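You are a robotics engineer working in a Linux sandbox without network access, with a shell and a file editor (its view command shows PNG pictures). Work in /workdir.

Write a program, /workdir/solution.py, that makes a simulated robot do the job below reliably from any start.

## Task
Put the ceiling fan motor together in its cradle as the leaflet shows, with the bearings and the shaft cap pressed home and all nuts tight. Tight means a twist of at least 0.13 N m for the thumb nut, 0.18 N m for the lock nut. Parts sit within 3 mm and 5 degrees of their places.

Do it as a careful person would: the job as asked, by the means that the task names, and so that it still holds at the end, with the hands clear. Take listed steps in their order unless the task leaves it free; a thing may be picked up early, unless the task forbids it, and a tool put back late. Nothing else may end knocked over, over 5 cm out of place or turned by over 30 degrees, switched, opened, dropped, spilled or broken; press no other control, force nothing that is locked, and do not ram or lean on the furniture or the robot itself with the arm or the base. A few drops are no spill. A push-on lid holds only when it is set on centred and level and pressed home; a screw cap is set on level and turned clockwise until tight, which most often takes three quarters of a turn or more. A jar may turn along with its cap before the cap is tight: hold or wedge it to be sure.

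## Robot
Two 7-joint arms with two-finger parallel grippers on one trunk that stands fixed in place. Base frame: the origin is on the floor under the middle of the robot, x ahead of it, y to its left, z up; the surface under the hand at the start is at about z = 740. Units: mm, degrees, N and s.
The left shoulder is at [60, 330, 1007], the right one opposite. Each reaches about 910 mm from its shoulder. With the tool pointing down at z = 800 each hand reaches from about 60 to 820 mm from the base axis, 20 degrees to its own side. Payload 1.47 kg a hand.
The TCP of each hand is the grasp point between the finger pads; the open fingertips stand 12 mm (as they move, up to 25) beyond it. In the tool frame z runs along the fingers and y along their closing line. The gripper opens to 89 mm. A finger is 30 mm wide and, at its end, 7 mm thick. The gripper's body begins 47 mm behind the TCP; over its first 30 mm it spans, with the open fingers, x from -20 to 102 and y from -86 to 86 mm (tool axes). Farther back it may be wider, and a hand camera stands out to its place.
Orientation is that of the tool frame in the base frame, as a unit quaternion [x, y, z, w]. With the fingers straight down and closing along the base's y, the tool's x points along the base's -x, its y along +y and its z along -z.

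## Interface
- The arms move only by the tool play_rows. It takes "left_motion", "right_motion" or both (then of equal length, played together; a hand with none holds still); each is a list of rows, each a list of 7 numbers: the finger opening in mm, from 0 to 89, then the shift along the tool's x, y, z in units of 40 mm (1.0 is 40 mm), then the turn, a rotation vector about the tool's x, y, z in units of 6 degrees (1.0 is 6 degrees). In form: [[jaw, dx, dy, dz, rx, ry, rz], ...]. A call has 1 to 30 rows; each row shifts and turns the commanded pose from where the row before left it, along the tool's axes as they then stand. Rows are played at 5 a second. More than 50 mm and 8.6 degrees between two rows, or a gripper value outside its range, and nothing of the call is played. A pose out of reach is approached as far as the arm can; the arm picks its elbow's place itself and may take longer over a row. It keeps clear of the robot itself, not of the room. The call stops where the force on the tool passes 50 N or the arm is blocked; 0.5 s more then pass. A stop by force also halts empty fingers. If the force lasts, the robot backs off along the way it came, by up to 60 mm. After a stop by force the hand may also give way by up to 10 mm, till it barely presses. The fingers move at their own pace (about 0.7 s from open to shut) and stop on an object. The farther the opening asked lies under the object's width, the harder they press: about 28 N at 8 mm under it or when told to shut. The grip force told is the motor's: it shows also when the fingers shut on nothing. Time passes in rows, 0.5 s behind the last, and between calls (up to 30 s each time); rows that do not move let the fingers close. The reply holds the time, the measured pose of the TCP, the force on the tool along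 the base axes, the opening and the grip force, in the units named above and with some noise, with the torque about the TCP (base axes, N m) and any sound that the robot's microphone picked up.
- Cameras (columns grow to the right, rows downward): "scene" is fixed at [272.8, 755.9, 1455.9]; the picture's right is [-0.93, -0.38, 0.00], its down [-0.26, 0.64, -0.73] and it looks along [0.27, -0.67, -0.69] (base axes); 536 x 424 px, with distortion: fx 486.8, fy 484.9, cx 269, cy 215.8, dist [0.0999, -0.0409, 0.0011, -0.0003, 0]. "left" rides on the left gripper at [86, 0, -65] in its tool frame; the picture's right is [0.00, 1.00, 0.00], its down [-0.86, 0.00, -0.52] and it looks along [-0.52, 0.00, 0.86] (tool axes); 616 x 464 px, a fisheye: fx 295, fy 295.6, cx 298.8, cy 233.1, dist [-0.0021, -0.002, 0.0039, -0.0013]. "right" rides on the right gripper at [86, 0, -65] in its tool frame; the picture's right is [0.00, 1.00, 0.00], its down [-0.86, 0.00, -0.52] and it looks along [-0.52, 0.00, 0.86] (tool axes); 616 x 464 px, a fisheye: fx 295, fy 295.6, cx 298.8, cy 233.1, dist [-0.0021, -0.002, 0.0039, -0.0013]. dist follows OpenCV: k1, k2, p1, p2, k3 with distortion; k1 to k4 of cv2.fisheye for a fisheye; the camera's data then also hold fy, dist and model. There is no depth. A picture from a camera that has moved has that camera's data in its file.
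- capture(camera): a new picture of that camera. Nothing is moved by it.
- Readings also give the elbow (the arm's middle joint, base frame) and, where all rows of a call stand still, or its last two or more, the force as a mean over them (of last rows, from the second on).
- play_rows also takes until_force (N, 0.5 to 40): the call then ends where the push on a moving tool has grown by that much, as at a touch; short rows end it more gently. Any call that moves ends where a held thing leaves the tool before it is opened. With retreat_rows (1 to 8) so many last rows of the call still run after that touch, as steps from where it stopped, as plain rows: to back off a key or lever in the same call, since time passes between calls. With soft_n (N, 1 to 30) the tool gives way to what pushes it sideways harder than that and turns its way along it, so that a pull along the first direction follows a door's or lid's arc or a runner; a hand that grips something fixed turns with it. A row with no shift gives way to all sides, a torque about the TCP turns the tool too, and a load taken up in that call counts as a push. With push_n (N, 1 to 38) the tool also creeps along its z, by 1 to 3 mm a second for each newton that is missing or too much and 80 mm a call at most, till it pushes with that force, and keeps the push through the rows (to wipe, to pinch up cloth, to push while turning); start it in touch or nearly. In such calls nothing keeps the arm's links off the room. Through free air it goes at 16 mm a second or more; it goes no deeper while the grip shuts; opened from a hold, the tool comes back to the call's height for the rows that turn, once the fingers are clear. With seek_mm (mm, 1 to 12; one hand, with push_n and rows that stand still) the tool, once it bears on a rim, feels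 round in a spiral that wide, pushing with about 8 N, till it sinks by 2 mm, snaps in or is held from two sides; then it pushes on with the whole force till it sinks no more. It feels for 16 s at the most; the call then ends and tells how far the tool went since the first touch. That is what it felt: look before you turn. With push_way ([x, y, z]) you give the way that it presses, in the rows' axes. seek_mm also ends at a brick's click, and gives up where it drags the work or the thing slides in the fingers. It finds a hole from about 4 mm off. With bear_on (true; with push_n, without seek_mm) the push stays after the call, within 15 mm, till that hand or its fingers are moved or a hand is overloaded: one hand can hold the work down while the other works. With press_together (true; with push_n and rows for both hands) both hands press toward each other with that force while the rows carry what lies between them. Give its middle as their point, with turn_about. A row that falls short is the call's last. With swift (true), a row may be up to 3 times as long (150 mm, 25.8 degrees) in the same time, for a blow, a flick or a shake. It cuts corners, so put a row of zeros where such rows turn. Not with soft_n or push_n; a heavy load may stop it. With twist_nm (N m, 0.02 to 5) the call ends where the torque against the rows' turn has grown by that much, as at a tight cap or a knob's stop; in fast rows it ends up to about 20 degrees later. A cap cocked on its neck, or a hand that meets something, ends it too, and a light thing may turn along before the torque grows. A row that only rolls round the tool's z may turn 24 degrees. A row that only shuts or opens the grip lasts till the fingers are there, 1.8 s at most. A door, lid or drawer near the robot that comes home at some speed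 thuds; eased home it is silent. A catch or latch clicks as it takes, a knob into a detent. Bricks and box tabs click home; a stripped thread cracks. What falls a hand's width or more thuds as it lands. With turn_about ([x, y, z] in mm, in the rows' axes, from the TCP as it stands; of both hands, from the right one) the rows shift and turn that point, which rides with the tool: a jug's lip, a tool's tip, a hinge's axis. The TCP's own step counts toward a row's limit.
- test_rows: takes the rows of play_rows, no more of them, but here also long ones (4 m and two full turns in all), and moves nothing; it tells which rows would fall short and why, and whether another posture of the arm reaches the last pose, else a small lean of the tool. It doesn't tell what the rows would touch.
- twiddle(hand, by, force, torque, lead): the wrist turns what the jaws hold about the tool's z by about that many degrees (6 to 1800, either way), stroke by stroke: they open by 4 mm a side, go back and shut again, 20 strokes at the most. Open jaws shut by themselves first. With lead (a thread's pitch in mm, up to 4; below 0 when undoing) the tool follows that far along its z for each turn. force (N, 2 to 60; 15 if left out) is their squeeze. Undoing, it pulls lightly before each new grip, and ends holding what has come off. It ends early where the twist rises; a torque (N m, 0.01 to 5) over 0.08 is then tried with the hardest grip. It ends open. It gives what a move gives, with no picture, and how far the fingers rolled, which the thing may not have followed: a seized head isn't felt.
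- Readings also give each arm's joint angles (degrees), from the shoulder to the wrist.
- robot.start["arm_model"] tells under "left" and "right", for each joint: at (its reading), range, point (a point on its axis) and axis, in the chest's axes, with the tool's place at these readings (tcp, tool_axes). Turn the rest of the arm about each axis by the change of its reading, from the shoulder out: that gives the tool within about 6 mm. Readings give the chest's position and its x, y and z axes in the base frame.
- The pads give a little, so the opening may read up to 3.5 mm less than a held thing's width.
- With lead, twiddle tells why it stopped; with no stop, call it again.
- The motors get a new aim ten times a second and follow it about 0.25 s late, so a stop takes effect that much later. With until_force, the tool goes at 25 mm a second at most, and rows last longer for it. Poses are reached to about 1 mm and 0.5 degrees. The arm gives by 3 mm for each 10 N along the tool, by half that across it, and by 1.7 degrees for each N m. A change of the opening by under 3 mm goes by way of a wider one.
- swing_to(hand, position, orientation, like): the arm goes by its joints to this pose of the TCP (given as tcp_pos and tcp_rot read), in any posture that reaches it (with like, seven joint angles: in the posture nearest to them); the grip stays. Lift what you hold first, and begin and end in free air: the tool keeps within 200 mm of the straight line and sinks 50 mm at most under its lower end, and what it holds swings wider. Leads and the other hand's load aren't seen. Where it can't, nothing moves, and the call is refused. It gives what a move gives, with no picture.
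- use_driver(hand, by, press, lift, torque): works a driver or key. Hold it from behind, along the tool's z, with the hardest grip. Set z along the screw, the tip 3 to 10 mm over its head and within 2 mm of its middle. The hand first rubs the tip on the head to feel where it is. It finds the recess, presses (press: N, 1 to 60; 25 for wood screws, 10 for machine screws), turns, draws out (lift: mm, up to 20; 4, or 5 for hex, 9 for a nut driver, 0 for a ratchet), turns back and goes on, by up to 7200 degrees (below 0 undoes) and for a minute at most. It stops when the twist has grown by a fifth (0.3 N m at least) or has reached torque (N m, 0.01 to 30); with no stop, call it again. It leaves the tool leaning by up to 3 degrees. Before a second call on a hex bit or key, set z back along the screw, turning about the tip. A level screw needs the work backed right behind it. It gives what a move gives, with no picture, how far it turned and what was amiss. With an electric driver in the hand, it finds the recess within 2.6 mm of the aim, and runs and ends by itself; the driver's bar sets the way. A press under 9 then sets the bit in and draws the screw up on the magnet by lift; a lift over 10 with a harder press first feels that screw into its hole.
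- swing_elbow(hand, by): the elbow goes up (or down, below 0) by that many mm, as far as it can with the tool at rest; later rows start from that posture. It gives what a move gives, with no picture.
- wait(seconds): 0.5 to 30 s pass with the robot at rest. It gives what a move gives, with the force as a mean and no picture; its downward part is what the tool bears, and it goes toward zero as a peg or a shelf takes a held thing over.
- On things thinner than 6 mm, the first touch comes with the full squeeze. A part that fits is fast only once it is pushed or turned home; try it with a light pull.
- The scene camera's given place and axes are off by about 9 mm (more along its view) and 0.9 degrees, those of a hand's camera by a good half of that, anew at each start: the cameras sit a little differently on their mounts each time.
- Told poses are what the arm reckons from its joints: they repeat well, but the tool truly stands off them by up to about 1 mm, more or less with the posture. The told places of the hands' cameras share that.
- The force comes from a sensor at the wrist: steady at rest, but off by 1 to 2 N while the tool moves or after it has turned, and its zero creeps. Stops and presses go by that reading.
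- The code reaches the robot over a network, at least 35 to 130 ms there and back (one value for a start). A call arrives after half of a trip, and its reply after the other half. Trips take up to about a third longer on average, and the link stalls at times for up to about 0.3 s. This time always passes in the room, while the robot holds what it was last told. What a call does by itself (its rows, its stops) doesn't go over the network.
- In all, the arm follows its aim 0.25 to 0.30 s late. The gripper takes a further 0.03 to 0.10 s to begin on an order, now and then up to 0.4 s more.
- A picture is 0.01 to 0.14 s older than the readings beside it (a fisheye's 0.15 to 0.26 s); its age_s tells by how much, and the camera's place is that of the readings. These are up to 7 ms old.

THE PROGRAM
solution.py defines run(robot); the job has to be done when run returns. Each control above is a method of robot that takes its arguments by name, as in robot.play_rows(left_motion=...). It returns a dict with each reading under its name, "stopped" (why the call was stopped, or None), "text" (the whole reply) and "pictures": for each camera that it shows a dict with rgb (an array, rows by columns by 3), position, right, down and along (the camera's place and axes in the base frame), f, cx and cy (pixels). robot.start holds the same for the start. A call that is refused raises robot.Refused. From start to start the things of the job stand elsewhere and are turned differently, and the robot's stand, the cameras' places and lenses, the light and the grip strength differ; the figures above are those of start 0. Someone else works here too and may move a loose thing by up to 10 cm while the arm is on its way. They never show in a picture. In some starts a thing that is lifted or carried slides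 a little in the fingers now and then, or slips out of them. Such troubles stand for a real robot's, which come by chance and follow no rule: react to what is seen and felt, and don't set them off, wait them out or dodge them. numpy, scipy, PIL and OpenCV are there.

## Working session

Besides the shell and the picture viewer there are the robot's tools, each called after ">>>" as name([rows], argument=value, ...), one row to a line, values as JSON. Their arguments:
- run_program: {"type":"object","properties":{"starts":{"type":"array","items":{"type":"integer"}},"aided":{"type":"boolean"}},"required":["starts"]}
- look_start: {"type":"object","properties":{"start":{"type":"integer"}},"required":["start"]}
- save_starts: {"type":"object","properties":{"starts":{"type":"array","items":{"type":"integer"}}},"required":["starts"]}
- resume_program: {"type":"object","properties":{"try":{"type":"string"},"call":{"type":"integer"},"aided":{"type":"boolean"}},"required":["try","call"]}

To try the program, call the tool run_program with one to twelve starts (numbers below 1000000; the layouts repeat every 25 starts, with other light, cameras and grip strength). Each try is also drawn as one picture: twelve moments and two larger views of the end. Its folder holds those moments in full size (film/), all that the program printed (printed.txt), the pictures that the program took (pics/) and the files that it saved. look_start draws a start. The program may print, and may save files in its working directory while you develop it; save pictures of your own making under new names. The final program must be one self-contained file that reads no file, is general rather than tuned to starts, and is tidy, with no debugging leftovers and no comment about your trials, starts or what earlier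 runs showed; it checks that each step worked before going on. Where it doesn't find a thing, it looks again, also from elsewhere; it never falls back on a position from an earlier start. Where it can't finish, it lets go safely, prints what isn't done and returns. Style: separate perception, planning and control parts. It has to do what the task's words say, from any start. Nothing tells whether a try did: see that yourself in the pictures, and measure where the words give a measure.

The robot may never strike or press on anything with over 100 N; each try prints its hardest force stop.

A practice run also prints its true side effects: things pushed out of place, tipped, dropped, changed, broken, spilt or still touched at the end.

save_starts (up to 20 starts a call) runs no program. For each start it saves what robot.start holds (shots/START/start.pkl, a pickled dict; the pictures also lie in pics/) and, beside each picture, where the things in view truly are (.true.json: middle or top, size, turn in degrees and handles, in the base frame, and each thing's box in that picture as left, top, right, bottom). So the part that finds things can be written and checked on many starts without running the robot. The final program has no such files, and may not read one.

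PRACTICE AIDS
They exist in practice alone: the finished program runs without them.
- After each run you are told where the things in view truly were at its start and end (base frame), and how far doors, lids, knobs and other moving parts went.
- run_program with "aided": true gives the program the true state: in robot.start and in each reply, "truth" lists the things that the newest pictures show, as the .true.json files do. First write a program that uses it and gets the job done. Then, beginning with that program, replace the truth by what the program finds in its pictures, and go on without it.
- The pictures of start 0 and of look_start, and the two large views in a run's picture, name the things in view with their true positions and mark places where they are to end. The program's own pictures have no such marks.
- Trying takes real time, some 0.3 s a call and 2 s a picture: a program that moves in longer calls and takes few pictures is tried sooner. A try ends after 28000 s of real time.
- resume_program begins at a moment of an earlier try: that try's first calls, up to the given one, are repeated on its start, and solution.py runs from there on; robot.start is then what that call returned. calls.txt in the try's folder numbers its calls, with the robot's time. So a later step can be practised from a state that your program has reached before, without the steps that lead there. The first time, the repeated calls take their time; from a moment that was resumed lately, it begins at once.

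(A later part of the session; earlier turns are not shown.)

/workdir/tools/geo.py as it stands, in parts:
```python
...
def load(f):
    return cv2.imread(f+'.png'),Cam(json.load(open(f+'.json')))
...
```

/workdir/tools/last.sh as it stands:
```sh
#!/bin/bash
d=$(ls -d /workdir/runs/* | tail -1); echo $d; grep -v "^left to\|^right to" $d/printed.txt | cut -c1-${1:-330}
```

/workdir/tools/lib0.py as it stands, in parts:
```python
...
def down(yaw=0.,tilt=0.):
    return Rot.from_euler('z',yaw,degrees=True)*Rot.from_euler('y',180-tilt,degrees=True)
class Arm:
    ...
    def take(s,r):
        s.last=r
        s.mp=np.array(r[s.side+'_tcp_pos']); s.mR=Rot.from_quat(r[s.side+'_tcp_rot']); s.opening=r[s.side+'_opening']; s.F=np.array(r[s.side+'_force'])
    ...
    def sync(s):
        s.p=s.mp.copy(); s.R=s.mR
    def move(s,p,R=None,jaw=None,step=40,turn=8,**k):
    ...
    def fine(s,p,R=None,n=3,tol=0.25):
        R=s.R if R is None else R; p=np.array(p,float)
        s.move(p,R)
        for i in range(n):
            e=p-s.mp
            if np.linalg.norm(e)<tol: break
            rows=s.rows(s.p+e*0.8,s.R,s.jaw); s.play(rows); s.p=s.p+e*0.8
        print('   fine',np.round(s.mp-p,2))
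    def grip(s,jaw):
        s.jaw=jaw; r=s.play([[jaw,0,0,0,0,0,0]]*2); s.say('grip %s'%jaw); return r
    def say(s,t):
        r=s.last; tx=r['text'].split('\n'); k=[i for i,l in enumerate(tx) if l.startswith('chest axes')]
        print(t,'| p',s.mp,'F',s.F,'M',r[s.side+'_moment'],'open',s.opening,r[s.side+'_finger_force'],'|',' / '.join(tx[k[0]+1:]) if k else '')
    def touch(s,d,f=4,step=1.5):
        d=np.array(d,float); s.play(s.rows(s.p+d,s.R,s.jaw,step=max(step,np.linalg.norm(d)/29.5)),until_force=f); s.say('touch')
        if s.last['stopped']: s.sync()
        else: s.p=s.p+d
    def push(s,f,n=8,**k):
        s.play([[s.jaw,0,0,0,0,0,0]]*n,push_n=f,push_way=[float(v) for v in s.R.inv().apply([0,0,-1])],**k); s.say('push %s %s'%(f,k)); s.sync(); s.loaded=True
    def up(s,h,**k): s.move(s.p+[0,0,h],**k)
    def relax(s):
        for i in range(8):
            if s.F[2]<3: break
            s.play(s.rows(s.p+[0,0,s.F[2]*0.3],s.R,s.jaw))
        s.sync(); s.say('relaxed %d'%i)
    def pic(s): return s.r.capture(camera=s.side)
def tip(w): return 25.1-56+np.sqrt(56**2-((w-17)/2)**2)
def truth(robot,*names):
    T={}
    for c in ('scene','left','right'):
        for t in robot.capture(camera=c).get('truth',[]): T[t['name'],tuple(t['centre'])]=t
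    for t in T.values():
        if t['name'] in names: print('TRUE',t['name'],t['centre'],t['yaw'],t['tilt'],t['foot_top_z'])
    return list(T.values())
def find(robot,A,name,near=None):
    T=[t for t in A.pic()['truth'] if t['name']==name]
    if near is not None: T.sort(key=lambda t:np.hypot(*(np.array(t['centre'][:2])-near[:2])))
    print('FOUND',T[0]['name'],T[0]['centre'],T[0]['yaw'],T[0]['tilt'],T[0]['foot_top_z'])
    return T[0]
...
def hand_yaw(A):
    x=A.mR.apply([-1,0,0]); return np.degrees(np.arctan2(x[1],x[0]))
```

```bash
cd /workdir; python3 -c "
import pickle,numpy as np
s=pickle.load(open('shots/0/start.pkl','rb'))
print(s.keys())
for side in ('left','right'):
    m=s['arm_model'][side]
    for k,v in m.items():
        if k=='joints':
            for j in v: print(j)
        else: print(k,v)
print([k for k in s['arm_model']])
for i in range(25):
    s=pickle.load(open(f'shots/{i}/start.pkl','rb')); print(i,s['chest position'],s['left_tcp_pos'],s['right_tcp_pos'],s['left_joint angles'],s['right_joint angles'])
"; tail -30 runs/015_start0/calls.txt | head -20; ls runs/015_start0
```

```text
dict_keys(['stopped', 'text', 'time', 'left_tcp_pos', 'left_tcp_rot', 'left_force', 'left_moment', 'left_opening', 'left_finger_force', 'left_joint angles', 'left_elbow', 'right_tcp_pos', 'right_tcp_rot', 'right_force', 'right_moment', 'right_opening', 'right_finger_force', 'right_joint angles', 'right_elbow', 'chest position', 'chest axes', 'pictures', 'arm_model'])
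at [39.06, -17.65, -15.17, 121.89, -4.67, 75.31, -154.14]
range [[-175.0, 175.0], [-116.0, 118.0], [-175.0, 175.0], [-3.0, 181.0], [-175.0, 175.0], [-95.0, 178.0], [-175.0, 175.0]]
point [[60.0, 330.0, 0.0], [60.0, 330.0, 0.0], [-9.0, 386.0, 279.2], [37.2, 366.2, 294.6], [355.9, 219.4, 281.9], [355.9, 219.4, 281.9], [424.2, 186.3, 184.8]]
axis [[0.0, 0.0, -1.0], [0.6302, 0.7764, 0.0], [0.2354, -0.1911, -0.9529], [0.4146, 0.9066, -0.0793], [-0.8707, 0.4205, 0.2549], [0.4347, 0.9006, -0.0006], [0.0016, -0.0001, 1.0]]
slides [False, False, False, False, False, False, False]
tcp [424.0, 186.3, 35.0]
tool_axes [[-1.0, -0.0015, 0.0016], [-0.0015, 1.0, 0.0001], [-0.0016, 0.0001, -1.0]]
at [82.42, -24.61, -49.66, 120.81, -19.04, 76.46, -139.95]
range [[-175.0, 175.0], [-116.0, 118.0], [-175.0, 175.0], [-3.0, 181.0], [-175.0, 175.0], [-95.0, 178.0], [-175.0, 175.0]]
point [[60.0, -330.0, 0.0], [60.0, -330.0, 0.0], [43.9, -451.0, 266.4], [87.6, -425.6, 280.5], [371.8, -219.5, 271.6], [371.8, -219.5, 271.6], [429.9, -170.5, 174.6]]
axis [[0.0, 0.0, 1.0], [-0.9913, 0.1319, 0.0], [-0.0549, -0.4128, 0.9091], [-0.5503, 0.7723, 0.3174], [0.7437, 0.6262, -0.2342], [-0.644, 0.765, 0.0003], [-0.0002, 0.0002, -1.0]]
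slides [False, False, False, False, False, False, False]
tcp [429.9, -170.5, 24.8]
tool_axes [[-1.0, -0.0006, 0.0002], [-0.0006, 1.0, 0.0003], [-0.0002, 0.0002, -1.0]]
['left', 'right']
0 [0.0, -0.0, 1006.9] [423.9, 186.4, 1041.9] [430.0, -170.4, 1031.8] [39.1, -17.6, -15.2, 121.9, -4.7, 75.3, -154.1] [82.4, -24.6, -49.7, 120.8, -19.0, 76.5, -139.9]
1 [-0.1, -0.1, 1007.2] [444.1, 129.5, 1036.5] [414.0, -207.4, 1086.5] [55.4, -9.8, -25.6, 114.9, -4.6, 74.1, -148.7] [79.7, -31.9, -44.9, 116.3, -22.0, 87.7, -139.5]
2 [-0.1, -0.0, 1006.8] [459.6, 55.9, 994.5] [431.4, -314.6, 1061.1] [29.0, 1.9, 5.5, 110.2, -0.2, 68.0, -145.3] [-63.8, -37.0, 48.8, 120.7, 27.0, 86.1, 156.6]
3 [-0.0, 0.1, 1007.0] [443.4, 132.5, 998.9] [388.6, -251.7, 1100.4] [40.2, -8.6, -12.2, 120.8, -2.0, 67.6, -151.1] [75.7, -40.9, -40.9, 118.9, -25.6, 93.8, -139.3]
4 [-0.1, -0.2, 1007.0] [381.4, 89.9, 1081.2] [467.7, -321.2, 1052.8] [49.6, -15.3, -11.0, 113.8, -2.9, 81.3, -140.5] [-73.2, -32.6, 58.0, 115.8, 27.4, 83.8, 157.0]
5 [-0.1, 0.1, 1007.1] [453.3, 92.6, 1050.6] [427.8, -319.4, 1066.1] [28.8, -3.9, 2.2, 107.6, 0.1, 76.4, -149.0] [-63.9, -37.5, 47.8, 120.5, 26.6, 87.0, 155.7]
6 [-0.1, -0.0, 1007.0] [426.8, 178.9, 1024.7] [579.0, -269.9, 991.6] [39.1, -16.3, -14.7, 123.6, -4.3, 72.2, -153.8] [-59.6, 37.5, 85.9, 99.3, -38.1, 80.1, -147.1]
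7 [0.1, 0.1, 1007.0] [451.1, 210.8, 1012.3] [373.3, -118.9, 1085.6] [77.2, -23.2, -52.1, 122.7, -18.9, 72.9, -146.9] [60.8, -21.2, -21.7, 116.9, -7.8, 83.0, -138.5]
8 [-0.1, 0.2, 1006.9] [548.3, 331.4, 993.7] [426.7, -180.5, 1054.4] [104.5, -43.5, -82.2, 106.5, -43.4, 83.2, -148.4] [83.2, -27.6, -49.1, 118.5, -20.7, 80.9, -138.8]
9 [0.2, 0.0, 1007.0] [435.6, 156.3, 1056.7] [407.8, -218.8, 1090.6] [40.1, -13.1, -13.6, 115.6, -3.1, 77.2, -152.4] [78.8, -34.4, -43.9, 117.0, -23.1, 89.3, -139.4]
10 [-0.0, -0.0, 1006.9] [355.9, 163.3, 1093.7] [406.9, -219.8, 1082.2] [61.3, -29.8, -23.4, 121.2, -11.5, 86.6, -138.4] [78.0, -34.7, -43.9, 118.6, -23.2, 88.0, -139.4]
11 [0.1, -0.2, 1006.9] [443.6, 130.5, 998.6] [522.1, -312.3, 1020.8] [42.1, -8.4, -13.8, 120.6, -2.2, 67.7, -150.8] [-83.7, 33.4, 103.3, 109.6, -32.9, 80.7, -152.0]
12 [-0.1, 0.1, 1006.9] [422.3, 189.5, 1060.5] [393.0, -243.6, 1063.1] [38.6, -18.3, -14.8, 119.5, -4.7, 78.4, -154.5] [75.5, -40.7, -43.0, 124.7, -26.5, 87.7, -138.8]
13 [-0.0, -0.1, 1007.1] [437.8, 150.4, 1000.6] [422.5, -191.0, 1036.9] [39.7, -11.3, -13.2, 123.1, -2.7, 67.9, -152.3] [80.9, -29.3, -48.5, 122.5, -21.9, 78.7, -139.1]
14 [-0.1, -0.2, 1007.2] [455.8, 288.1, 1073.5] [434.4, -161.8, 1064.9] [66.2, -26.0, -48.0, 114.8, -19.0, 83.7, -156.4] [85.2, -23.2, -50.3, 114.3, -17.9, 81.4, -139.8]
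15 [-0.2, 0.1, 1007.1] [434.6, 159.8, 1046.9] [423.4, -187.5, 1039.3] [40.0, -13.6, -13.8, 117.6, -3.3, 75.6, -152.6] [81.2, -28.5, -48.5, 121.7, -21.4, 79.0, -139.2]
16 [-0.1, -0.0, 1006.9] [421.7, 190.7, 1081.5] [421.9, -190.5, 1046.0] [38.3, -18.3, -14.4, 116.1, -4.5, 81.7, -154.7] [82.2, -29.9, -48.6, 121.0, -22.3, 80.5, -138.5]
17 [-0.0, 0.0, 1007.0] [485.5, 223.9, 1003.9] [364.7, -143.0, 1091.9] [94.1, -26.1, -69.0, 117.7, -25.5, 73.8, -145.3] [58.7, -25.2, -21.0, 118.9, -8.8, 84.9, -139.5]
18 [-0.1, -0.1, 1006.9] [405.8, 223.2, 1097.3] [432.5, -163.8, 1049.3] [36.4, -23.3, -15.0, 117.4, -5.9, 85.1, -157.0] [85.3, -24.2, -50.8, 117.2, -18.9, 79.2, -139.2]
19 [0.2, -0.0, 1007.0] [378.6, 99.7, 1062.3] [469.3, -283.7, 1033.6] [50.8, -17.1, -12.8, 118.3, -3.9, 78.6, -140.6] [67.0, -22.7, -51.5, 118.9, -18.1, 76.3, -157.8]
20 [0.1, 0.0, 1007.0] [429.1, 174.1, 1005.4] [429.1, -172.7, 1022.6] [38.9, -15.1, -14.4, 125.8, -4.1, 68.9, -153.7] [82.3, -24.8, -50.1, 122.3, -19.5, 75.2, -139.8]
21 [-0.1, 0.0, 1006.9] [424.7, 185.7, 1070.5] [419.9, -194.1, 1046.0] [38.6, -17.5, -14.4, 117.1, -4.3, 79.8, -154.3] [81.7, -30.7, -48.3, 121.5, -22.7, 80.8, -138.5]
22 [0.0, 0.3, 1006.9] [386.0, 66.8, 1094.6] [380.5, -316.8, 1065.8] [33.3, -11.4, 4.9, 108.1, 1.0, 83.3, -141.9] [59.3, -43.6, -38.5, 127.5, -25.5, 89.4, -150.4]
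23 [0.0, 0.1, 1007.0] [414.5, 207.3, 1046.1] [361.6, -149.7, 1098.1] [37.9, -21.1, -15.8, 124.0, -5.8, 76.5, -155.4] [57.6, -26.1, -20.2, 118.6, -8.8, 86.3, -140.1]
24 [-0.2, 0.0, 1006.9] [441.6, 138.3, 1029.9] [385.7, -255.4, 1093.0] [71.7, -13.5, -40.7, 117.1, -9.1, 73.4, -145.6] [75.1, -42.1, -40.8, 120.8, -26.0, 93.2, -139.2]
282 413.2 s play_rows
283 416.6 s play_rows
284 416.7 s capture
285 418.9 s play_rows
286 419.0 s capture
287 420.2 s play_rows
288 421.9 s play_rows
289 422.7 s play_rows
290 423.5 s play_rows
291 424.9 s play_rows
292 425.0 s capture
293 425.9 s play_rows
294 425.9 s capture
295 427.5 s play_rows
296 429.2 s play_rows
297 430.1 s play_rows
298 430.9 s play_rows
299 431.7 s play_rows
300 432.6 s play_rows
301 432.6 s capture
calls.txt
film
film.png
pics
printed.txt
solution.py
```

```bash
cd /workdir; cat tools/lib0.py > solution.py; cat >> solution.py <<'EOF'
import time
def test(robot,A,*poses):
    rows=[]; p,R=A.p,A.R
    for q,Q in poses:
        q=np.array(q,float); rows.append([float(v) for v in [A.jaw,*(R.inv().apply(q-p)/40),*((R.inv()*Q).as_rotvec(degrees=True)/6)]]); p,R=q,Q
    t=time.time(); r=robot.test_rows(**{A.side+'_motion':rows}); print('TEST',[np.round(q).tolist() for q,Q in poses],round(time.time()-t,2),{k:v for k,v in r.items() if k not in('pictures',)})
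def run(robot):
    L=Arm(robot,'left'); R=Arm(robot,'right'); R.jaw=0
    print(robot.start['text'])
    C=np.array([582.3,70.])
    test(robot,R,([582,70,946],down(-90)))
    test(robot,R,([582,70,946],down(-150)))
    test(robot,R,([582,70,946],down(0)))
    test(robot,R,([582,-70,946],down(-90)),([800,-70,946],down(-90)))
    L.move([300,420,1000],down(180))
    test(robot,R,([582,70,946],down(-90)))
    r=R.move([C[0],C[1],915+6+tip(23)],down(-90)); print(r['text'])
EOF
```

```text
(no output)
```

>>> resume_program(try="015_start0", call=296, aided=true)

```text
start 0: the program ran to its end; ended at 432 s after 7 calls; force stops 0; side effects: fan carrier is still touched; picture: runs/016_start0/film.png
truly, at the start (base frame, mm): rotor ring middle [711.0, 403.0, 748.0], turned -102.0 degrees; wound fan stator middle [725.0, 140.0, 825.0], turned -90.0 degrees; top cover middle [420.0, 312.0, 760.0], turned 12.0 degrees; capacitor carrier middle [548.0, -84.0, 748.0], turned -87.0 degrees; round capacitor middle [763.0, -196.0, 762.0], turned -70.0 degrees; terminal block middle [709.0, -244.0, 752.0], turned 94.0 degrees; canopy middle [589.0, -246.0, 774.0], turned -95.0 degrees; thumb nut middle [462.0, 43.0, 752.0], turned 96.0 degrees; thumb nut middle [477.0, 139.0, 752.0], turned 152.0 degrees; thumb nut middle [463.0, -92.0, 752.0], turned 140.0 degrees; red bearing middle [416.0, 85.0, 745.0], turned -180.0 degrees; blue bearing middle [703.0, -126.0, 745.0], turned 5.0 degrees; lock nut middle [432.0, -272.0, 747.0], turned -127.0 degrees; shaft cap middle [718.0, -49.0, 747.0], turned -34.0 degrees; bottom cover middle [591.0, 70.0, 771.0], turned -90.0 degrees; black knob nut middle [502.0, -520.0, 858.0], turned -90.0 degrees
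truly, at the end (base frame, mm): wound fan stator middle [582.0, 70.0, 829.0], turned -89.0 degrees; top cover middle [577.0, 78.0, 798.0], turned 29.0 degrees; capacitor carrier middle [576.0, 41.0, 927.0], turned -90.0 degrees; round capacitor middle [763.0, -196.0, 762.0], turned -70.0 degrees; terminal block middle [709.0, -244.0, 752.0], turned 94.0 degrees; canopy middle [589.0, -246.0, 774.0], turned -95.0 degrees; thumb nut middle [462.0, 43.0, 752.0], turned 96.0 degrees; thumb nut middle [545.0, 135.0, 795.0], turned -151.0 degrees; thumb nut middle [463.0, -92.0, 752.0], turned 140.0 degrees; lock nut middle [432.0, -272.0, 747.0], turned -127.0 degrees; shaft cap middle [718.0, -49.0, 747.0], turned -34.0 degrees; bottom cover middle [591.0, 70.0, 771.0], turned -90.0 degrees; wooden stator ring middle [724.0, 140.0, 750.0], turned -90.0 degrees; leaflet middle [892.0, 57.0, 873.0], turned -89.0 degrees; nylon spacer middle [507.0, 505.0, 746.0], turned -90.0 degrees; ring nut middle [577.0, 500.0, 747.0], turned -90.0 degrees
740.0, 809.0]}, {'name': 'thumb nut', 'centre': [462.0, 43.0, 752.0], 'size': [20.0, 19.0, 25.0], 'yaw': 96.0, 'tilt': 0, 'foot_top_z': [740.0, 765.0]}, {'name': 'thumb nut', 'centre': [545.0, 135.0, 795.0], 'size': [20.0, 19.0, 25.0], 'yaw': -151.0, 'tilt': 0, 'foot_top_z': [783.0, 808.0]}, {'name': 'thumb nut', 'centre': [463.0, -92.0, 752.0], 'size': [20.0, 19.0, 25.0], 'yaw': 140.0, 'tilt': 0, 'foot_top_z': [740.0, 765.0]}, {'name': 'lock nut', 'centre': [432.0, -272.0, 747.0], 'size': [24.0, 23.0, 14.0], 'yaw': -127.0, 'tilt': 0, 'foot_top_z': [740.0, 754.0]}, {'name': 'shaft cap', 'centre': [718.0, -49.0, 747.0], 'size': [20.0, 20.0, 14.0], 'yaw': -34.0, 'tilt': 0, 'foot_top_z': [740.0, 754.0]}, {'name': 'bottom cover', 'centre':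 [591.0, 70.0, 771.0], 'size': [147.0, 148.0, 46.0], 'yaw': -90.0, 'tilt': 0, 'foot_top_z': [748.0, 794.0]}, {'name': 'wooden stator ring', 'centre': [724.0, 140.0, 750.0], 'size': [84.0, 84.0, 20.0], 'yaw': -90.0, 'tilt': 0, 'foot_top_z': [740.0, 760.0]}, {'name': 'leaflet', 'centre': [892.0, 57.0, 873.0], 'size': [420.0, 193.0, 265.0], 'yaw': -89.0, 'tilt': 0, 'foot_top_z': [740.0, 1005.0]}, {'name': 'nylon spacer', 'centre': [507.0, 505.0, 746.0], 'size': [26.0, 25.0, 12.0], 'yaw': -90.0, 'tilt': 0, 'foot_top_z': [740.0, 752.0]}, {'name': 'ring nut', 'centre': [577.0, 500.0, 747.0], 'size': [30.0, 29.0, 15.0], 'yaw': -90.0, 'tilt': 0, 'foot_top_z': [740.0, 755.0]}]}
right to [582.3  70.  946. ] err [ -6.8 -29.6   4.2] rot [ 0.  -0.2  0.5] F [-0.5  0.1 -0.4] open 20.9 
   SHORT: chest axes: [[1.0, 0.0, 0.0], [0.0, 1.0, 0.0], [0.0, 0.0, 1.0]]
time: 432.1
left_tcp_pos: [300.5, 419.9, 999.9]
left_tcp_rot: [1.0, 0.0, 0.0, 0.0]
left_force: [0.3, -0.6, 0.2]
left_moment: [0.05, 0.05, -0.01]
left_opening: 35.3
left_finger_force: 0.1
left_joint angles: [-1.8, -46.7, -14.1, 148.3, -10.4, 77.8, -9.3]
left_elbow: [-119.0, 336.9, 1245.0]
right_tcp_pos: [575.5, 40.4, 950.2]
right_tcp_rot: [0.704, 0.71, 0.001, 0.001]
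right_force: [-0.5, 0.1, -0.4]
right_moment: [-0.04, -0.09, 0.03]
right_opening: 20.9
right_finger_force: 28.0
right_joint angles: [175.3, -65.8, -92.3, 68.0, -66.7, 96.8, -26.3]
right_elbow: [331.0, -300.1, 1125.0]
right hand out of reach, approached as far as the arm can: row 1 (row 1: joint 1 at its end (1 is at the shoulder); short by 31.0 mm and 0.0 degrees)
right joints allow a turn about the tool's z of: [200.0, -150.0]
chest position: [0.0, -0.0, 1006.9]
chest axes: [[1.0, 0.0, 0.0], [0.0, 1.0, 0.0], [0.0, 0.0, 1.0]]
```

```bash
cd /workdir; grep "^TEST" runs/016_start0/printed.txt | sed "s/'truth'.*//" | cut -c1-900; grep -n "right_joint\|left_joint" runs/016_start0/printed.txt | cut -c1-200 | head
```

```text
TEST [[582, 70, 946]] 0.22 {'stopped': None, 'text': 'right hand would fall short: row 1 (row 1: joint 1 at its end (1 is at the shoulder); short by 31.0 mm and 0.0 degrees; another posture of the arm reaches the last pose)', 'right hand would fall short': 'row 1 (row 1: joint 1 at its end (1 is at the shoulder); short by 31.0 mm and 0.0 degrees; another posture of the arm reaches the last pose)', 
TEST [[582, 70, 946]] 0.25 {'stopped': None, 'text': 'right hand would fall short: row 1 (row 1: joint 1 at its end (1 is at the shoulder); short by 31.0 mm and 58.0 degrees; another posture of the arm reaches the last pose)', 'right hand would fall short': 'row 1 (row 1: joint 1 at its end (1 is at the shoulder); short by 31.0 mm and 58.0 degrees; another posture of the arm reaches the last pose)', 
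TEST [[582, 70, 946]] 0.34 {'stopped': None, 'text': 'right hand would fall short: row 1 (row 1: joint 1 at its end (1 is at the shoulder); short by 31.0 mm and 86.0 degrees; another posture of the arm reaches the last pose)', 'right hand would fall short': 'row 1 (row 1: joint 1 at its end (1 is at the shoulder); short by 31.0 mm and 86.0 degrees; another posture of the arm reaches the last pose)', 
TEST [[582, -70, 946], [800, -70, 946]] 0.34 {'stopped': None, 'text': 'right hand would fall short: row 2 (row 2: joint 1 at its end (1 is at the shoulder); short by 116.0 mm and 0.0 degrees; no clear posture reaches the last pose from here)', 'right hand would fall short': 'row 2 (row 2: joint 1 at its end (1 is at the shoulder); short by 116.0 mm and 0.0 degrees; no clear posture reaches the last pose from here)', 
TEST [[582, 70, 946]] 0.29 {'stopped': None, 'text': 'right hand would fall short: row 1 (row 1: joint 1 at its end (1 is at the shoulder); short by 31.0 mm and 0.0 degrees; another posture of the arm reaches the last pose)', 'right hand would fall short': 'row 1 (row 1: joint 1 at its end (1 is at the shoulder); short by 31.0 mm and 0.0 degrees; another posture of the arm reaches the last pose)', 
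8:left_joint angles: [6.5, -22.5, -5.8, 133.5, -2.4, 68.9, 2.1]
16:right_joint angles: [175.3, -65.8, -92.3, 68.0, -66.7, 96.9, -26.2]
37:left_joint angles: [-1.8, -46.7, -14.1, 148.3, -10.4, 77.8, -9.3]
45:right_joint angles: [175.3, -65.8, -92.3, 68.0, -66.7, 96.8, -26.3]
```

```bash
cd /workdir; cat >> tools/lib0.py <<'EOF'

class Kin:
    def __init__(s,model,chest):
        s.at=np.radians(model['at']); s.pt=np.array(model['point'])+chest; s.ax=np.array(model['axis']); s.ax/=np.linalg.norm(s.ax,axis=1)[:,None]
        s.tcp=np.array(model['tcp'])+chest; s.R0=Rot.from_matrix(np.array(model['tool_axes']).T).as_matrix(); s.lim=np.radians(model['range'])
    def fk(s,q):
        R=np.eye(3); t=np.zeros(3); P=[];A=[]
        for i in range(7):
            P.append(R@s.pt[i]+t); A.append(R@s.ax[i])
            Q=cv2.Rodrigues(s.ax[i]*(q[i]-s.at[i]))[0]; t=t+R@(s.pt[i]-Q@s.pt[i]); R=R@Q
        p=R@s.tcp+t; A=np.array(A)
        return p,R@s.R0,np.vstack([np.cross(A,p-np.array(P)).T/300,A.T])
    def ik(s,p,R):
        az=np.arctan2(p[1]-s.pt[0][1],p[0]-s.pt[0][0]); x=R.apply([1,0,0]); roll=(np.arctan2(x[1],x[0])-az+np.pi)%(2*np.pi)-np.pi
        q=np.array([az*s.ax[0][2],0.3,0,1.6,0,1.3,roll*s.ax[6][2]*np.sign(-s.R0[2,2])]); free=[0,1,3,4,5,6]
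        for i in range(60):
            a,B,J=s.fk(q); e=np.r_[(p-a)/300,cv2.Rodrigues(R.as_matrix()@B.T)[0].ravel()]
            if np.linalg.norm(e)<1e-3: return np.degrees(q)
            J=J[:,free]; q[free]+=np.clip(J.T@np.linalg.solve(J@J.T+1e-3*np.eye(6),e),-0.4,0.4)
        return None
import pickle,os
def kin(side):
    return Kin(MODEL[side],np.array([0,0,1007.]))
def swing(robot,A,p,R):
    q=kin(A.side).ik(np.array(p,float),R)
    A.take(robot.swing_to(hand=A.side,position=[float(v) for v in p],orientation=[float(v) for v in R.as_quat()],like=[float(v) for v in q])); A.sync(); print('swung',np.round(q),A.last[A.side+'_joint angles'],A.last['time'])
def tw(robot,L,S,name,**k):
    L.take(robot.twiddle(hand=L.side,**k)); L.say('tw %s'%k); L.sync(); L.jaw=L.opening; print(L.last['time'],hand_yaw(L)); find(robot,L,name,S)
EOF
python3 - <<'EOF'
import pickle
s=pickle.load(open('/workdir/shots/0/start.pkl','rb'))
open('/workdir/tools/lib0.py','a').write('MODEL='+repr(s['arm_model'])+'\n')
EOF
sed -i "s|' / '.join(tx\[k\[0\]+1:\]) if k else ''|' / '.join(l for l in tx if not l.startswith(('time','left_','right_','chest','truth')))[:400]|; s|print('   SHORT:',r\['text'\].split('\\\\n')\[-1\]\[:400\]); s.sync()|s.say('   SHORT'); s.sync()|" tools/lib0.py; grep -n "SHORT\|startswith" tools/lib0.py
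cd tools; python3 -c "
from lib0 import *
import time
for side,sg in (('left',1),('right',-1)):
    K=kin(side)
    for p,R in (([420,330*sg,1000],down(180)),([582,-70*sg,946],down(90*sg)),([582,-70*sg,946],down(150*sg,-38)),([780,330*sg,770],down(180)),([800,330*sg,770],down(180))):
        t=time.time(); q=K.ik(np.array(p,float),R); print(side,p,None if q is None else np.round(q),round(time.time()-t,3))
"
cd ..; grep -A8 "^time" runs/016_start0/printed.txt | head -0; cut -c1-60 runs/016_start0/printed.txt | sed -n 15,26p
```

```text
32:            s.say('   SHORT'); s.sync()
45:        r=s.last; tx=r['text'].split('\n'); k=[i for i,l in enumerate(tx) if l.startswith('chest axes')]
46:        print(t,'| p',s.mp,'F',s.F,'M',r[s.side+'_moment'],'open',s.opening,r[s.side+'_finger_force'],'|',' / '.join(l for l in tx if not l.startswith(('time','left_','right_','chest','truth')))[:400])
left [420, 330, 1000] [ -0. -22.   0. 134.   0.  69.   0.] 0.001
left [582, -70, 946] [ 37.  41.   0.  63.   0.  77. -53.] 0.001
left [582, -70, 946] [ 37.  18.   0. 113. -21.  11.  26.] 0.001
left [780, 330, 770] [-0. 71.  0. 37.  0. 72.  0.] 0.001
left [800, 330, 770] None 0.011
right [420, -330, 1000] [ -0. -22.   0. 134.   0.  69.  -0.] 0.001
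right [582, 70, 946] [ 37.  41.   0.  63.  -0.  77. -53.] 0.001
right [582, 70, 946] [ 37.  18.   0. 113. -21.  11.  26.] 0.001
right [780, -330, 770] [-0. 71.  0. 37. -0. 72. -0.] 0.001
right [800, -330, 770] None 0.011
right_finger_force: 28.3
right_joint angles: [175.3, -65.8, -92.3, 68.0, -66.7, 96.9,
right_elbow: [332.0, -300.0, 1125.1]
right hand out of reach, approached as far as the arm can: r
right joints allow a turn about the tool's z of: [200.0, -15
chest position: [0.0, -0.0, 1006.9]
chest axes: [[1.0, 0.0, 0.0], [0.0, 1.0, 0.0], [0.0, 0.0, 1.
TEST [[582, 70, 946]] 0.22 {'stopped': None, 'text': 'right 
TEST [[582, 70, 946]] 0.25 {'stopped': None, 'text': 'right 
TEST [[582, 70, 946]] 0.34 {'stopped': None, 'text': 'right 
TEST [[582, -70, 946], [800, -70, 946]] 0.34 {'stopped': Non
left to [ 300  420 1000] err [ 0.   0.2 -0.3] rot [-0.1 -0.1
```

```bash
cd /workdir; cat tools/lib0.py > solution.py; cat >> solution.py <<'EOF'
def run(robot):
    L=Arm(robot,'left'); R=Arm(robot,'right'); L.jaw=27
    C=np.array([582.3,70.]); S=np.array([545,135])
    for tq in (0.22,0.3,0.4,0.55,0.8):
        tw(robot,L,S,'thumb nut',by=90,torque=tq,lead=0.8)
        if 'crack' in L.last['text']: break
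    L.grip(35); L.up(130); L.move([350,400,1000],down(180))
    swing(robot,R,[500,-200,1000],down(-150))
    R.move([500,-150,950],down(-87),jaw=45)
    t=find(robot,R,'capacitor carrier'); c=t['centre']
    R.move([c[0],c[1],830],down(t['yaw'])); R.pic()
    R.fine([c[0],c[1],746+tip(23)]); R.grip(0); R.pic()
    R.up(40); R.up(160); R.move([C[0],C[1],915+6+tip(23)],down(-90)); R.fine(R.p); R.pic(); print(R.last['right_joint angles']); find(robot,R,'capacitor carrier')
    R.touch([0,0,-25],3); find(robot,R,'capacitor carrier')
    R.touch([0,0,-35],4); find(robot,R,'capacitor carrier')
    R.touch([0,0,-35],4); find(robot,R,'capacitor carrier')
EOF
```

```text
(no output)
```

>>> resume_program(try="015_start0", call=279, aided=true)

```text
start 0: the program ran to its end; ended at 498 s after 39 calls; force stops 0; side effects: fan stator is still touched; fan carrier is still touched; picture: runs/017_start0/film.png
truly, at the start (base frame, mm): rotor ring middle [711.0, 403.0, 748.0], turned -102.0 degrees; wound fan stator middle [725.0, 140.0, 825.0], turned -90.0 degrees; top cover middle [420.0, 312.0, 760.0], turned 12.0 degrees; capacitor carrier middle [548.0, -84.0, 748.0], turned -87.0 degrees; round capacitor middle [763.0, -196.0, 762.0], turned -70.0 degrees; terminal block middle [709.0, -244.0, 752.0], turned 94.0 degrees; canopy middle [589.0, -246.0, 774.0], turned -95.0 degrees; thumb nut middle [462.0, 43.0, 752.0], turned 96.0 degrees; thumb nut middle [477.0, 139.0, 752.0], turned 152.0 degrees; thumb nut middle [463.0, -92.0, 752.0], turned 140.0 degrees; red bearing middle [416.0, 85.0, 745.0], turned -180.0 degrees; blue bearing middle [703.0, -126.0, 745.0], turned 5.0 degrees; lock nut middle [432.0, -272.0, 747.0], turned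 -127.0 degrees; shaft cap middle [718.0, -49.0, 747.0], turned -34.0 degrees; bottom cover middle [591.0, 70.0, 771.0], turned -90.0 degrees; black knob nut middle [502.0, -520.0, 858.0], turned -90.0 degrees
truly, at the end (base frame, mm): wound fan stator middle [582.0, 70.0, 829.0], turned -95.0 degrees; top cover middle [578.0, 78.0, 798.0], turned 23.0 degrees; capacitor carrier middle [582.0, 70.0, 834.0], turned -90.0 degrees; round capacitor middle [763.0, -196.0, 762.0], turned -70.0 degrees; terminal block middle [709.0, -244.0, 752.0], turned 94.0 degrees; canopy middle [589.0, -246.0, 774.0], turned -95.0 degrees; thumb nut middle [462.0, 43.0, 752.0], turned 96.0 degrees; thumb nut middle [551.0, 137.0, 795.0], turned -162.0 degrees; thumb nut middle [463.0, -92.0, 752.0], turned 140.0 degrees; lock nut middle [432.0, -272.0, 747.0], turned -127.0 degrees; shaft cap middle [718.0, -49.0, 747.0], turned -34.0 degrees; bottom cover middle [591.0, 69.0, 771.0], turned -96.0 degrees; wooden stator ring middle [724.0, 140.0, 750.0], turned -90.0 degrees; leaflet middle [892.0, 57.0, 873.0], turned -89.0 degrees; nylon spacer middle [507.0, 505.0, 746.0], turned -90.0 degrees; ring nut middle [577.0, 500.0, 747.0], turned -90.0 degrees
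50.2 137.4 955.3] err [0.  1.4 0. ] rot [-0.1 -0.1 -0. ] F [ 0.6 -0.3 -0.3] open 34.3 
left to [ 350  400 1000] err [ 147.  -192.2  -33. ] rot [ -0.7  -0.  115.6] F [ 1.5 -0.1 -0.3] open 34.3 
   SHORT | p [497.  207.8 967. ] F [ 1.5 -0.1 -0.3] M [0.05, 0.2, 0.01] open 34.3 0.0 | left hand out of reach, approached as far as the arm can: row 6 (row 6: joint 7 at its end (1 is at the shoulder); short by 11.0 mm and 5.0 degrees) / left joints allow a turn about the tool's z of: [0.0, -360.0]
swung [ 16.  -3.   0. 115.   0.  68. -14.] [16.0, -3.3, 0.4, 115.2, 0.2, 67.9, -13.5] 465.4
right to [ 500 -150  950] err [-0.2  0.4 -0.4] rot [-0.1  0.2  0.4] F [-0.4  0.4  0.2] open 45.1 
FOUND capacitor carrier [548.0, -84.0, 748.0] -87.0 0 [740.0, 756.0]
right to [548. -84. 830.] err [-1.4 -0.5  0.2] rot [-0.2  0.2  0.2] F [-0.4  0.3  0. ] open 45.1 
right to [548. -84. 771.] err [-2.2 -1.1 -0. ] rot [-0.2  0.2  0.2] F [-0.5  0.2 -0.1] open 45.1 
   fine [ 0.1  -0.2   0.28]
grip 0 | p [548.  -84.1 771.3] F [-0.5  0.2  0. ] M [-0.04, -0.06, 0.02] open 20.9 28.2 | right joints allow a turn about the tool's z of: [280.0, -140.0]
right to [550.3 -83.8 811.7] err [-2.2 -0.4 -1.1] rot [-0.2  0.2  0.2] F [-0.3  0.   0.1] open 20.9 
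right to [550.3 -83.8 971.7] err [-1.6 -0.1 -1. ] rot [-0.1  0.2  0.2] F [-0.9  0.3 -0.2] open 20.9 
right to [582.3  70.  946. ] err [-2.3  0.3 -2. ] rot [-0.3  0.   0.4] F [-0.6  0.1 -1. ] open 20.9 
right to [582.3  70.  946. ] err [-2.2  0.3 -0.9] rot [-0.3  0.   0.4] F [-0.5  0.2 -0.2] open 20.9 
   fine [ 0.    0.1  -0.32]
[32.1, 41.2, 9.2, 62.1, -6.4, 77.4, -49.9]
FOUND capacitor carrier [583.0, 70.0, 923.0] -90.0 0 [914.0, 931.0]
touch | p [581.9  69.8 920.5] F [ 0.1  0.3 -0.7] M [-0.04, 0.01, 0.0] open 20.9 27.6 | right joints allow a turn about the tool's z of: [240.0, -140.0]
FOUND capacitor carrier [582.0, 70.0, 897.0] -90.0 0 [889.0, 906.0]
touch | p [581.7  70.1 884.8] F [ 0.1 -0.2 -0.4] M [0.03, 0.01, 0.0] open 20.9 28.1 | right joints allow a turn about the tool's z of: [240.0, -140.0]
FOUND capacitor carrier [582.0, 70.0, 862.0] -90.0 0 [853.0, 870.0]
touch | p [581.5  69.9 857.4] F [-0.3 -0.1  0.4] M [-0.03, 0.0, -0.01] open 20.9 27.5 | right joints allow a turn about the tool's z of: [250.0, -140.0] / stopped in row 22 (right hand): the force on the tool changed by as much as was asked; the commanded pose now lies on the row's line, as far along as the tool got
FOUND capacitor carrier [582.0, 70.0, 834.0] -90.0 0 [826.0, 842.0]
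```

```bash
cd /workdir; tools/last.sh 260
```

```text
/workdir/runs/017_start0
tw {'by': 90, 'torque': 0.22, 'lead': 0.8} | p [545.4 136.6 826.3] F [ 0.3 -0.7  0.1] M [0.08, 0.05, -0.01] open 29.3 0.2 | fingers rolled: 1.0 / strokes: 2 / stopped: the twist at the wrist rose to the torque asked for
418.6 -83.51444227474826
FOUND thumb nut [545.0, 135.0, 795.0] -152.0 0 [783.0, 808.0]
tw {'by': 90, 'torque': 0.3, 'lead': 0.8} | p [545.4 136.4 826.2] F [-0.1 -0.7  0.4] M [0.07, 0.0, 0.0] open 30.0 0.0 | fingers rolled: 90.0 / strokes: 2
427.6 -173.23353283308427
FOUND thumb nut [546.0, 135.0, 795.0] -153.0 0 [783.0, 808.0]
tw {'by': 90, 'torque': 0.4, 'lead': 0.8} | p [547.7 136.  825.5] F [ 0.3 -0.4  0.3] M [0.03, 0.04, 0.0] open 30.5 0.0 | fingers rolled: 90.0 / strokes: 2
435.6 96.80909346788532
FOUND thumb nut [549.0, 136.0, 795.0] -157.0 0 [783.0, 808.0]
tw {'by': 90, 'torque': 0.55, 'lead': 0.8} | p [547.  136.5 825.6] F [ 0.4 -0.4  0. ] M [0.07, 0.04, 0.0] open 30.0 0.0 | fingers rolled: 90.0 / strokes: 2
444.6 6.537712441010009
FOUND thumb nut [550.0, 137.0, 795.0] -160.0 0 [783.0, 808.0]
tw {'by': 90, 'torque': 0.8, 'lead': 0.8} | p [550.2 137.4 825.3] F [ 1.1  0.1 -0.3] M [0.01, 0.15, 0.01] open 30.5 0.1 | fingers rolled: 90.0 / strokes: 2
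457.0 -23.18161656167926
FOUND thumb nut [551.0, 137.0, 795.0] -162.0 0 [783.0, 808.0]
grip 35 | p [550.2 137.4 825.3] F [ 0.9  0.1 -0.2] M [0.01, 0.13, 0.01] open 34.3 0.0 | left joints allow a turn about the tool's z of: [30.0, -360.0]
   SHORT | p [497.  207.8 967. ] F [ 1.5 -0.1 -0.3] M [0.05, 0.2, 0.01] open 34.3 0.0 | left hand out of reach, approached as far as the arm can: row 6 (row 6: joint 7 at its end (1 is at the shoulder); short by 11.0 mm and 5.0 degrees) / left joints allow a t
swung [ 16.  -3.   0. 115.   0.  68. -14.] [16.0, -3.3, 0.4, 115.2, 0.2, 67.9, -13.5] 465.4
FOUND capacitor carrier [548.0, -84.0, 748.0] -87.0 0 [740.0, 756.0]
   fine [ 0.1  -0.2   0.28]
grip 0 | p [548.  -84.1 771.3] F [-0.5  0.2  0. ] M [-0.04, -0.06, 0.02] open 20.9 28.2 | right joints allow a turn about the tool's z of: [280.0, -140.0]
   fine [ 0.    0.1  -0.32]
[32.1, 41.2, 9.2, 62.1, -6.4, 77.4, -49.9]
FOUND capacitor carrier [583.0, 70.0, 923.0] -90.0 0 [914.0, 931.0]
touch | p [581.9  69.8 920.5] F [ 0.1  0.3 -0.7] M [-0.04, 0.01, 0.0] open 20.9 27.6 | right joints allow a turn about the tool's z of: [240.0, -140.0]
FOUND capacitor carrier [582.0, 70.0, 897.0] -90.0 0 [889.0, 906.0]
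touch | p [581.7  70.1 884.8] F [ 0.1 -0.2 -0.4] M [0.03, 0.01, 0.0] open 20.9 28.1 | right joints allow a turn about the tool's z of: [240.0, -140.0]
FOUND capacitor carrier [582.0, 70.0, 862.0] -90.0 0 [853.0, 870.0]
touch | p [581.5  69.9 857.4] F [-0.3 -0.1  0.4] M [-0.03, 0.0, -0.01] open 20.9 27.5 | right joints allow a turn about the tool's z of: [250.0, -140.0] / stopped in row 22 (right hand): the force on the tool changed by as much as was asked; the commanded pose
FOUND capacitor carrier [582.0, 70.0, 834.0] -90.0 0 [826.0, 842.0]
```

```bash
cd /workdir; tail -3 runs/017_start0/calls.txt; cat tools/lib0.py > solution.py; cat >> solution.py <<'EOF'
def run(robot):
    L=Arm(robot,'left'); R=Arm(robot,'right'); R.jaw=0
    C=np.array([582.0,70.])
    L.move([350,400,1000],down(60)); L.move(L.p,down(180))
    R.up(1.5); R.grip(32); find(robot,R,'capacitor carrier'); R.up(110)
    R.move([440,-250,960],down(-170),jaw=45)
    t=find(robot,R,'lock nut'); c=t['centre']
    R.move([c[0],c[1],830]); R.pic()
    R.fine([c[0],c[1],743+tip(23)]); R.grip(0); R.pic()
    R.up(40); R.up(140); R.move([C[0],C[1],915+3+tip(23)],down(-140)); R.fine(R.p); find(robot,R,'lock nut')
    R.touch([0,0,-40],3); find(robot,R,'lock nut')
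    R.touch([0,0,-40],3); find(robot,R,'lock nut')
    R.push(5,seek_mm=2); R.relax(); find(robot,R,'lock nut')
    for i in range(3):
        tw(robot,R,C,'lock nut',by=360,torque=0.22,lead=1.0)
        truth(robot,'capacitor carrier','wound fan stator','top cover')
        if 'rose' in R.last['text']: break
EOF
```

```text
316 493.1 s capture
317 498.1 s play_rows
318 498.1 s capture
```

>>> resume_program(try="017_start0", call=318, aided=true)

```text
start 0: the program ran to its end; ended at 642 s after 46 calls; force stops 0; side effects: none; picture: runs/018_start0/film.png
truly, at the start (base frame, mm): rotor ring middle [711.0, 403.0, 748.0], turned -102.0 degrees; wound fan stator middle [725.0, 140.0, 825.0], turned -90.0 degrees; top cover middle [420.0, 312.0, 760.0], turned 12.0 degrees; capacitor carrier middle [548.0, -84.0, 748.0], turned -87.0 degrees; round capacitor middle [763.0, -196.0, 762.0], turned -70.0 degrees; terminal block middle [709.0, -244.0, 752.0], turned 94.0 degrees; canopy middle [589.0, -246.0, 774.0], turned -95.0 degrees; thumb nut middle [462.0, 43.0, 752.0], turned 96.0 degrees; thumb nut middle [477.0, 139.0, 752.0], turned 152.0 degrees; thumb nut middle [463.0, -92.0, 752.0], turned 140.0 degrees; red bearing middle [416.0, 85.0, 745.0], turned -180.0 degrees; blue bearing middle [703.0, -126.0, 745.0], turned 5.0 degrees; lock nut middle [432.0, -272.0, 747.0], turned -127.0 degrees; shaft cap middle [718.0, -49.0, 747.0], turned -34.0 degrees; bottom cover middle [591.0, 70.0, 771.0], turned -90.0 degrees; black knob nut middle [502.0, -520.0, 858.0], turned -90.0 degrees
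truly, at the end (base frame, mm): wound fan stator middle [581.0, 69.0, 829.0], turned -110.0 degrees; top cover middle [578.0, 78.0, 798.0], turned 23.0 degrees; capacitor carrier middle [582.0, 70.0, 831.0], turned -105.0 degrees; round capacitor middle [763.0, -196.0, 762.0], turned -70.0 degrees; terminal block middle [709.0, -244.0, 752.0], turned 94.0 degrees; canopy middle [589.0, -246.0, 774.0], turned -95.0 degrees; thumb nut middle [462.0, 43.0, 752.0], turned 96.0 degrees; thumb nut middle [552.0, 137.0, 795.0], turned -162.0 degrees; thumb nut middle [463.0, -92.0, 752.0], turned 140.0 degrees; lock nut middle [581.0, 69.0, 850.0], turned -104.0 degrees; shaft cap middle [718.0, -49.0, 747.0], turned -34.0 degrees; bottom cover middle [591.0, 69.0, 771.0], turned -96.0 degrees; wooden stator ring middle [724.0, 140.0, 750.0], turned -90.0 degrees; leaflet middle [892.0, 57.0, 873.0], turned -89.0 degrees; nylon spacer middle [507.0, 505.0, 746.0], turned -90.0 degrees; ring nut middle [577.0, 500.0, 747.0], turned -90.0 degrees
err [ 0.8 -0.3 -0.5] rot [ 0.  -0.  -0.4] F [-0.1  0.  -0.4] open 23.5 
   fine [-0.4   0.7   0.38]
FOUND lock nut [582.0, 70.0, 922.0] -98.0 0 [915.0, 929.0]
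touch | p [581.9  70.4 902.7] F [-0.1  0.  -0.1] M [-0.01, 0.0, 0.0] open 23.5 28.2 | right joints allow a turn about the tool's z of: [190.0, -190.0]
FOUND lock nut [583.0, 70.0, 881.0] -98.0 0 [874.0, 888.0]
touch | p [581.4  70.2 876.5] F [-0.1 -0.5  0.4] M [0.02, 0.04, 0.01] open 23.3 27.3 | right joints allow a turn about the tool's z of: [190.0, -190.0] / stopped in row 19 (right hand): the force on the tool changed by as much as was asked; the commanded pose now lies on the row's line, as far along as the tool got
FOUND lock nut [582.0, 70.0, 855.0] -99.0 0 [848.0, 862.0]
push 5 {'seek_mm': 2} | p [580.9  69.1 876. ] F [0.6 0.4 4.9] M [0.01, 0.03, -0.02] open 22.8 27.7 | right joints allow a turn about the tool's z of: [190.0, -190.0] / the right tool went since the first touch: [-0.7, -1.2, -0.5]
relaxed 1 | p [580.6  68.9 876. ] F [0.6 0.3 2.9] M [0.05, 0.02, -0.01] open 22.8 28.2 | right joints allow a turn about the tool's z of: [190.0, -190.0]
FOUND lock nut [581.0, 69.0, 855.0] -104.0 1 [848.0, 862.0]
tw {'by': 360, 'torque': 0.22, 'lead': 1.0} | p [581.4  69.3 874. ] F [-0.1 -0.1  0. ] M [0.02, -0.02, 0.01] open 35.3 0.0 | fingers rolled: 360.0 / strokes: 4
585.3 -140.3761812623286
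FOUND lock nut [582.0, 70.0, 853.0] -104.0 0 [846.0, 860.0]
TRUE wound fan stator [582.0, 70.0, 829.0] -101.0 0 [754.0, 904.0]
TRUE top cover [578.0, 78.0, 798.0] 23.0 0 [778.0, 818.0]
TRUE capacitor carrier [582.0, 70.0, 831.0] -96.0 0 [823.0, 839.0]
tw {'by': 360, 'torque': 0.22, 'lead': 1.0} | p [580.9  70.9 872.4] F [ 0.1 -0.3  0.1] M [0.04, 0.02, 0.0] open 35.3 0.0 | fingers rolled: 360.0 / strokes: 4
612.7 -140.48629681903304
FOUND lock nut [582.0, 69.0, 852.0] -104.0 0 [845.0, 859.0]
TRUE wound fan stator [582.0, 69.0, 829.0] -106.0 0 [754.0, 904.0]
TRUE top cover [578.0, 78.0, 798.0] 23.0 0 [778.0, 818.0]
TRUE capacitor carrier [582.0, 70.0, 831.0] -100.0 0 [823.0, 839.0]
tw {'by': 360, 'torque': 0.22, 'lead': 1.0} | p [580.6  71.1 870.9] F [ 0.2 -0.4  0.1] M [0.05, 0.02, 0.01] open 35.3 0.2 | fingers rolled: 360.0 / strokes: 4
641.4 -140.5962261712453
FOUND lock nut [581.0, 69.0, 850.0] -104.0 0 [843.0, 857.0]
TRUE wound fan stator [581.0, 69.0, 829.0] -110.0 0 [754.0, 904.0]
TRUE top cover [578.0, 78.0, 798.0] 23.0 0 [778.0, 818.0]
TRUE capacitor carrier [582.0, 70.0, 831.0] -105.0 0 [823.0, 839.0]
```

```bash
cd /workdir; tools/last.sh 300
```

```text
/workdir/runs/018_start0
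grip 32 | p [581.6  69.8 858.8] F [ 0.   0.4 -0.1] M [-0.06, 0.0, -0.01] open 31.9 0.1 | right joints allow a turn about the tool's z of: [250.0, -140.0]
FOUND capacitor carrier [582.0, 70.0, 831.0] -90.0 0 [823.0, 839.0]
FOUND lock nut [432.0, -272.0, 747.0] -127.0 0 [740.0, 754.0]
   fine [-0.8  -0.4   0.68]
grip 0 | p [ 431.1 -272.4  768.6] F [ 0.1 -0.2 -0.2] M [0.06, 0.02, 0.01] open 23.5 28.2 | right joints allow a turn about the tool's z of: [180.0, -170.0]
   fine [-0.4   0.7   0.38]
FOUND lock nut [582.0, 70.0, 922.0] -98.0 0 [915.0, 929.0]
touch | p [581.9  70.4 902.7] F [-0.1  0.  -0.1] M [-0.01, 0.0, 0.0] open 23.5 28.2 | right joints allow a turn about the tool's z of: [190.0, -190.0]
FOUND lock nut [583.0, 70.0, 881.0] -98.0 0 [874.0, 888.0]
touch | p [581.4  70.2 876.5] F [-0.1 -0.5  0.4] M [0.02, 0.04, 0.01] open 23.3 27.3 | right joints allow a turn about the tool's z of: [190.0, -190.0] / stopped in row 19 (right hand): the force on the tool changed by as much as was asked; the commanded pose now lies on the row's line, as far along
FOUND lock nut [582.0, 70.0, 855.0] -99.0 0 [848.0, 862.0]
push 5 {'seek_mm': 2} | p [580.9  69.1 876. ] F [0.6 0.4 4.9] M [0.01, 0.03, -0.02] open 22.8 27.7 | right joints allow a turn about the tool's z of: [190.0, -190.0] / the right tool went since the first touch: [-0.7, -1.2, -0.5]
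relaxed 1 | p [580.6  68.9 876. ] F [0.6 0.3 2.9] M [0.05, 0.02, -0.01] open 22.8 28.2 | right joints allow a turn about the tool's z of: [190.0, -190.0]
FOUND lock nut [581.0, 69.0, 855.0] -104.0 1 [848.0, 862.0]
tw {'by': 360, 'torque': 0.22, 'lead': 1.0} | p [581.4  69.3 874. ] F [-0.1 -0.1  0. ] M [0.02, -0.02, 0.01] open 35.3 0.0 | fingers rolled: 360.0 / strokes: 4
585.3 -140.3761812623286
FOUND lock nut [582.0, 70.0, 853.0] -104.0 0 [846.0, 860.0]
TRUE wound fan stator [582.0, 70.0, 829.0] -101.0 0 [754.0, 904.0]
TRUE top cover [578.0, 78.0, 798.0] 23.0 0 [778.0, 818.0]
TRUE capacitor carrier [582.0, 70.0, 831.0] -96.0 0 [823.0, 839.0]
tw {'by': 360, 'torque': 0.22, 'lead': 1.0} | p [580.9  70.9 872.4] F [ 0.1 -0.3  0.1] M [0.04, 0.02, 0.0] open 35.3 0.0 | fingers rolled: 360.0 / strokes: 4
612.7 -140.48629681903304
FOUND lock nut [582.0, 69.0, 852.0] -104.0 0 [845.0, 859.0]
TRUE wound fan stator [582.0, 69.0, 829.0] -106.0 0 [754.0, 904.0]
TRUE top cover [578.0, 78.0, 798.0] 23.0 0 [778.0, 818.0]
TRUE capacitor carrier [582.0, 70.0, 831.0] -100.0 0 [823.0, 839.0]
tw {'by': 360, 'torque': 0.22, 'lead': 1.0} | p [580.6  71.1 870.9] F [ 0.2 -0.4  0.1] M [0.05, 0.02, 0.01] open 35.3 0.2 | fingers rolled: 360.0 / strokes: 4
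641.4 -140.5962261712453
FOUND lock nut [581.0, 69.0, 850.0] -104.0 0 [843.0, 857.0]
TRUE wound fan stator [581.0, 69.0, 829.0] -110.0 0 [754.0, 904.0]
TRUE top cover [578.0, 78.0, 798.0] 23.0 0 [778.0, 818.0]
TRUE capacitor carrier [582.0, 70.0, 831.0] -105.0 0 [823.0, 839.0]
```

```bash
cd /workdir; tail -1 runs/018_start0/calls.txt; cat tools/lib0.py > solution.py; cat >> solution.py <<'EOF'
import time
def run(robot):
    print(time.ctime())
    L=Arm(robot,'left'); R=Arm(robot,'right'); R.jaw=35
    C=np.array([582.0,70.])
    for i in range(5):
        tw(robot,R,C,'lock nut',by=720 if i==0 else 180,torque=0.22,lead=1.5); print(time.ctime())
        for t in R.pic()['truth']:
            if t['name'] in ('capacitor carrier','wound fan stator','top cover'): print('    ',t['name'],t['yaw'],t['foot_top_z'])
        if 'rose' in R.last['text']: break
EOF
```

```text
364 641.7 s capture
```

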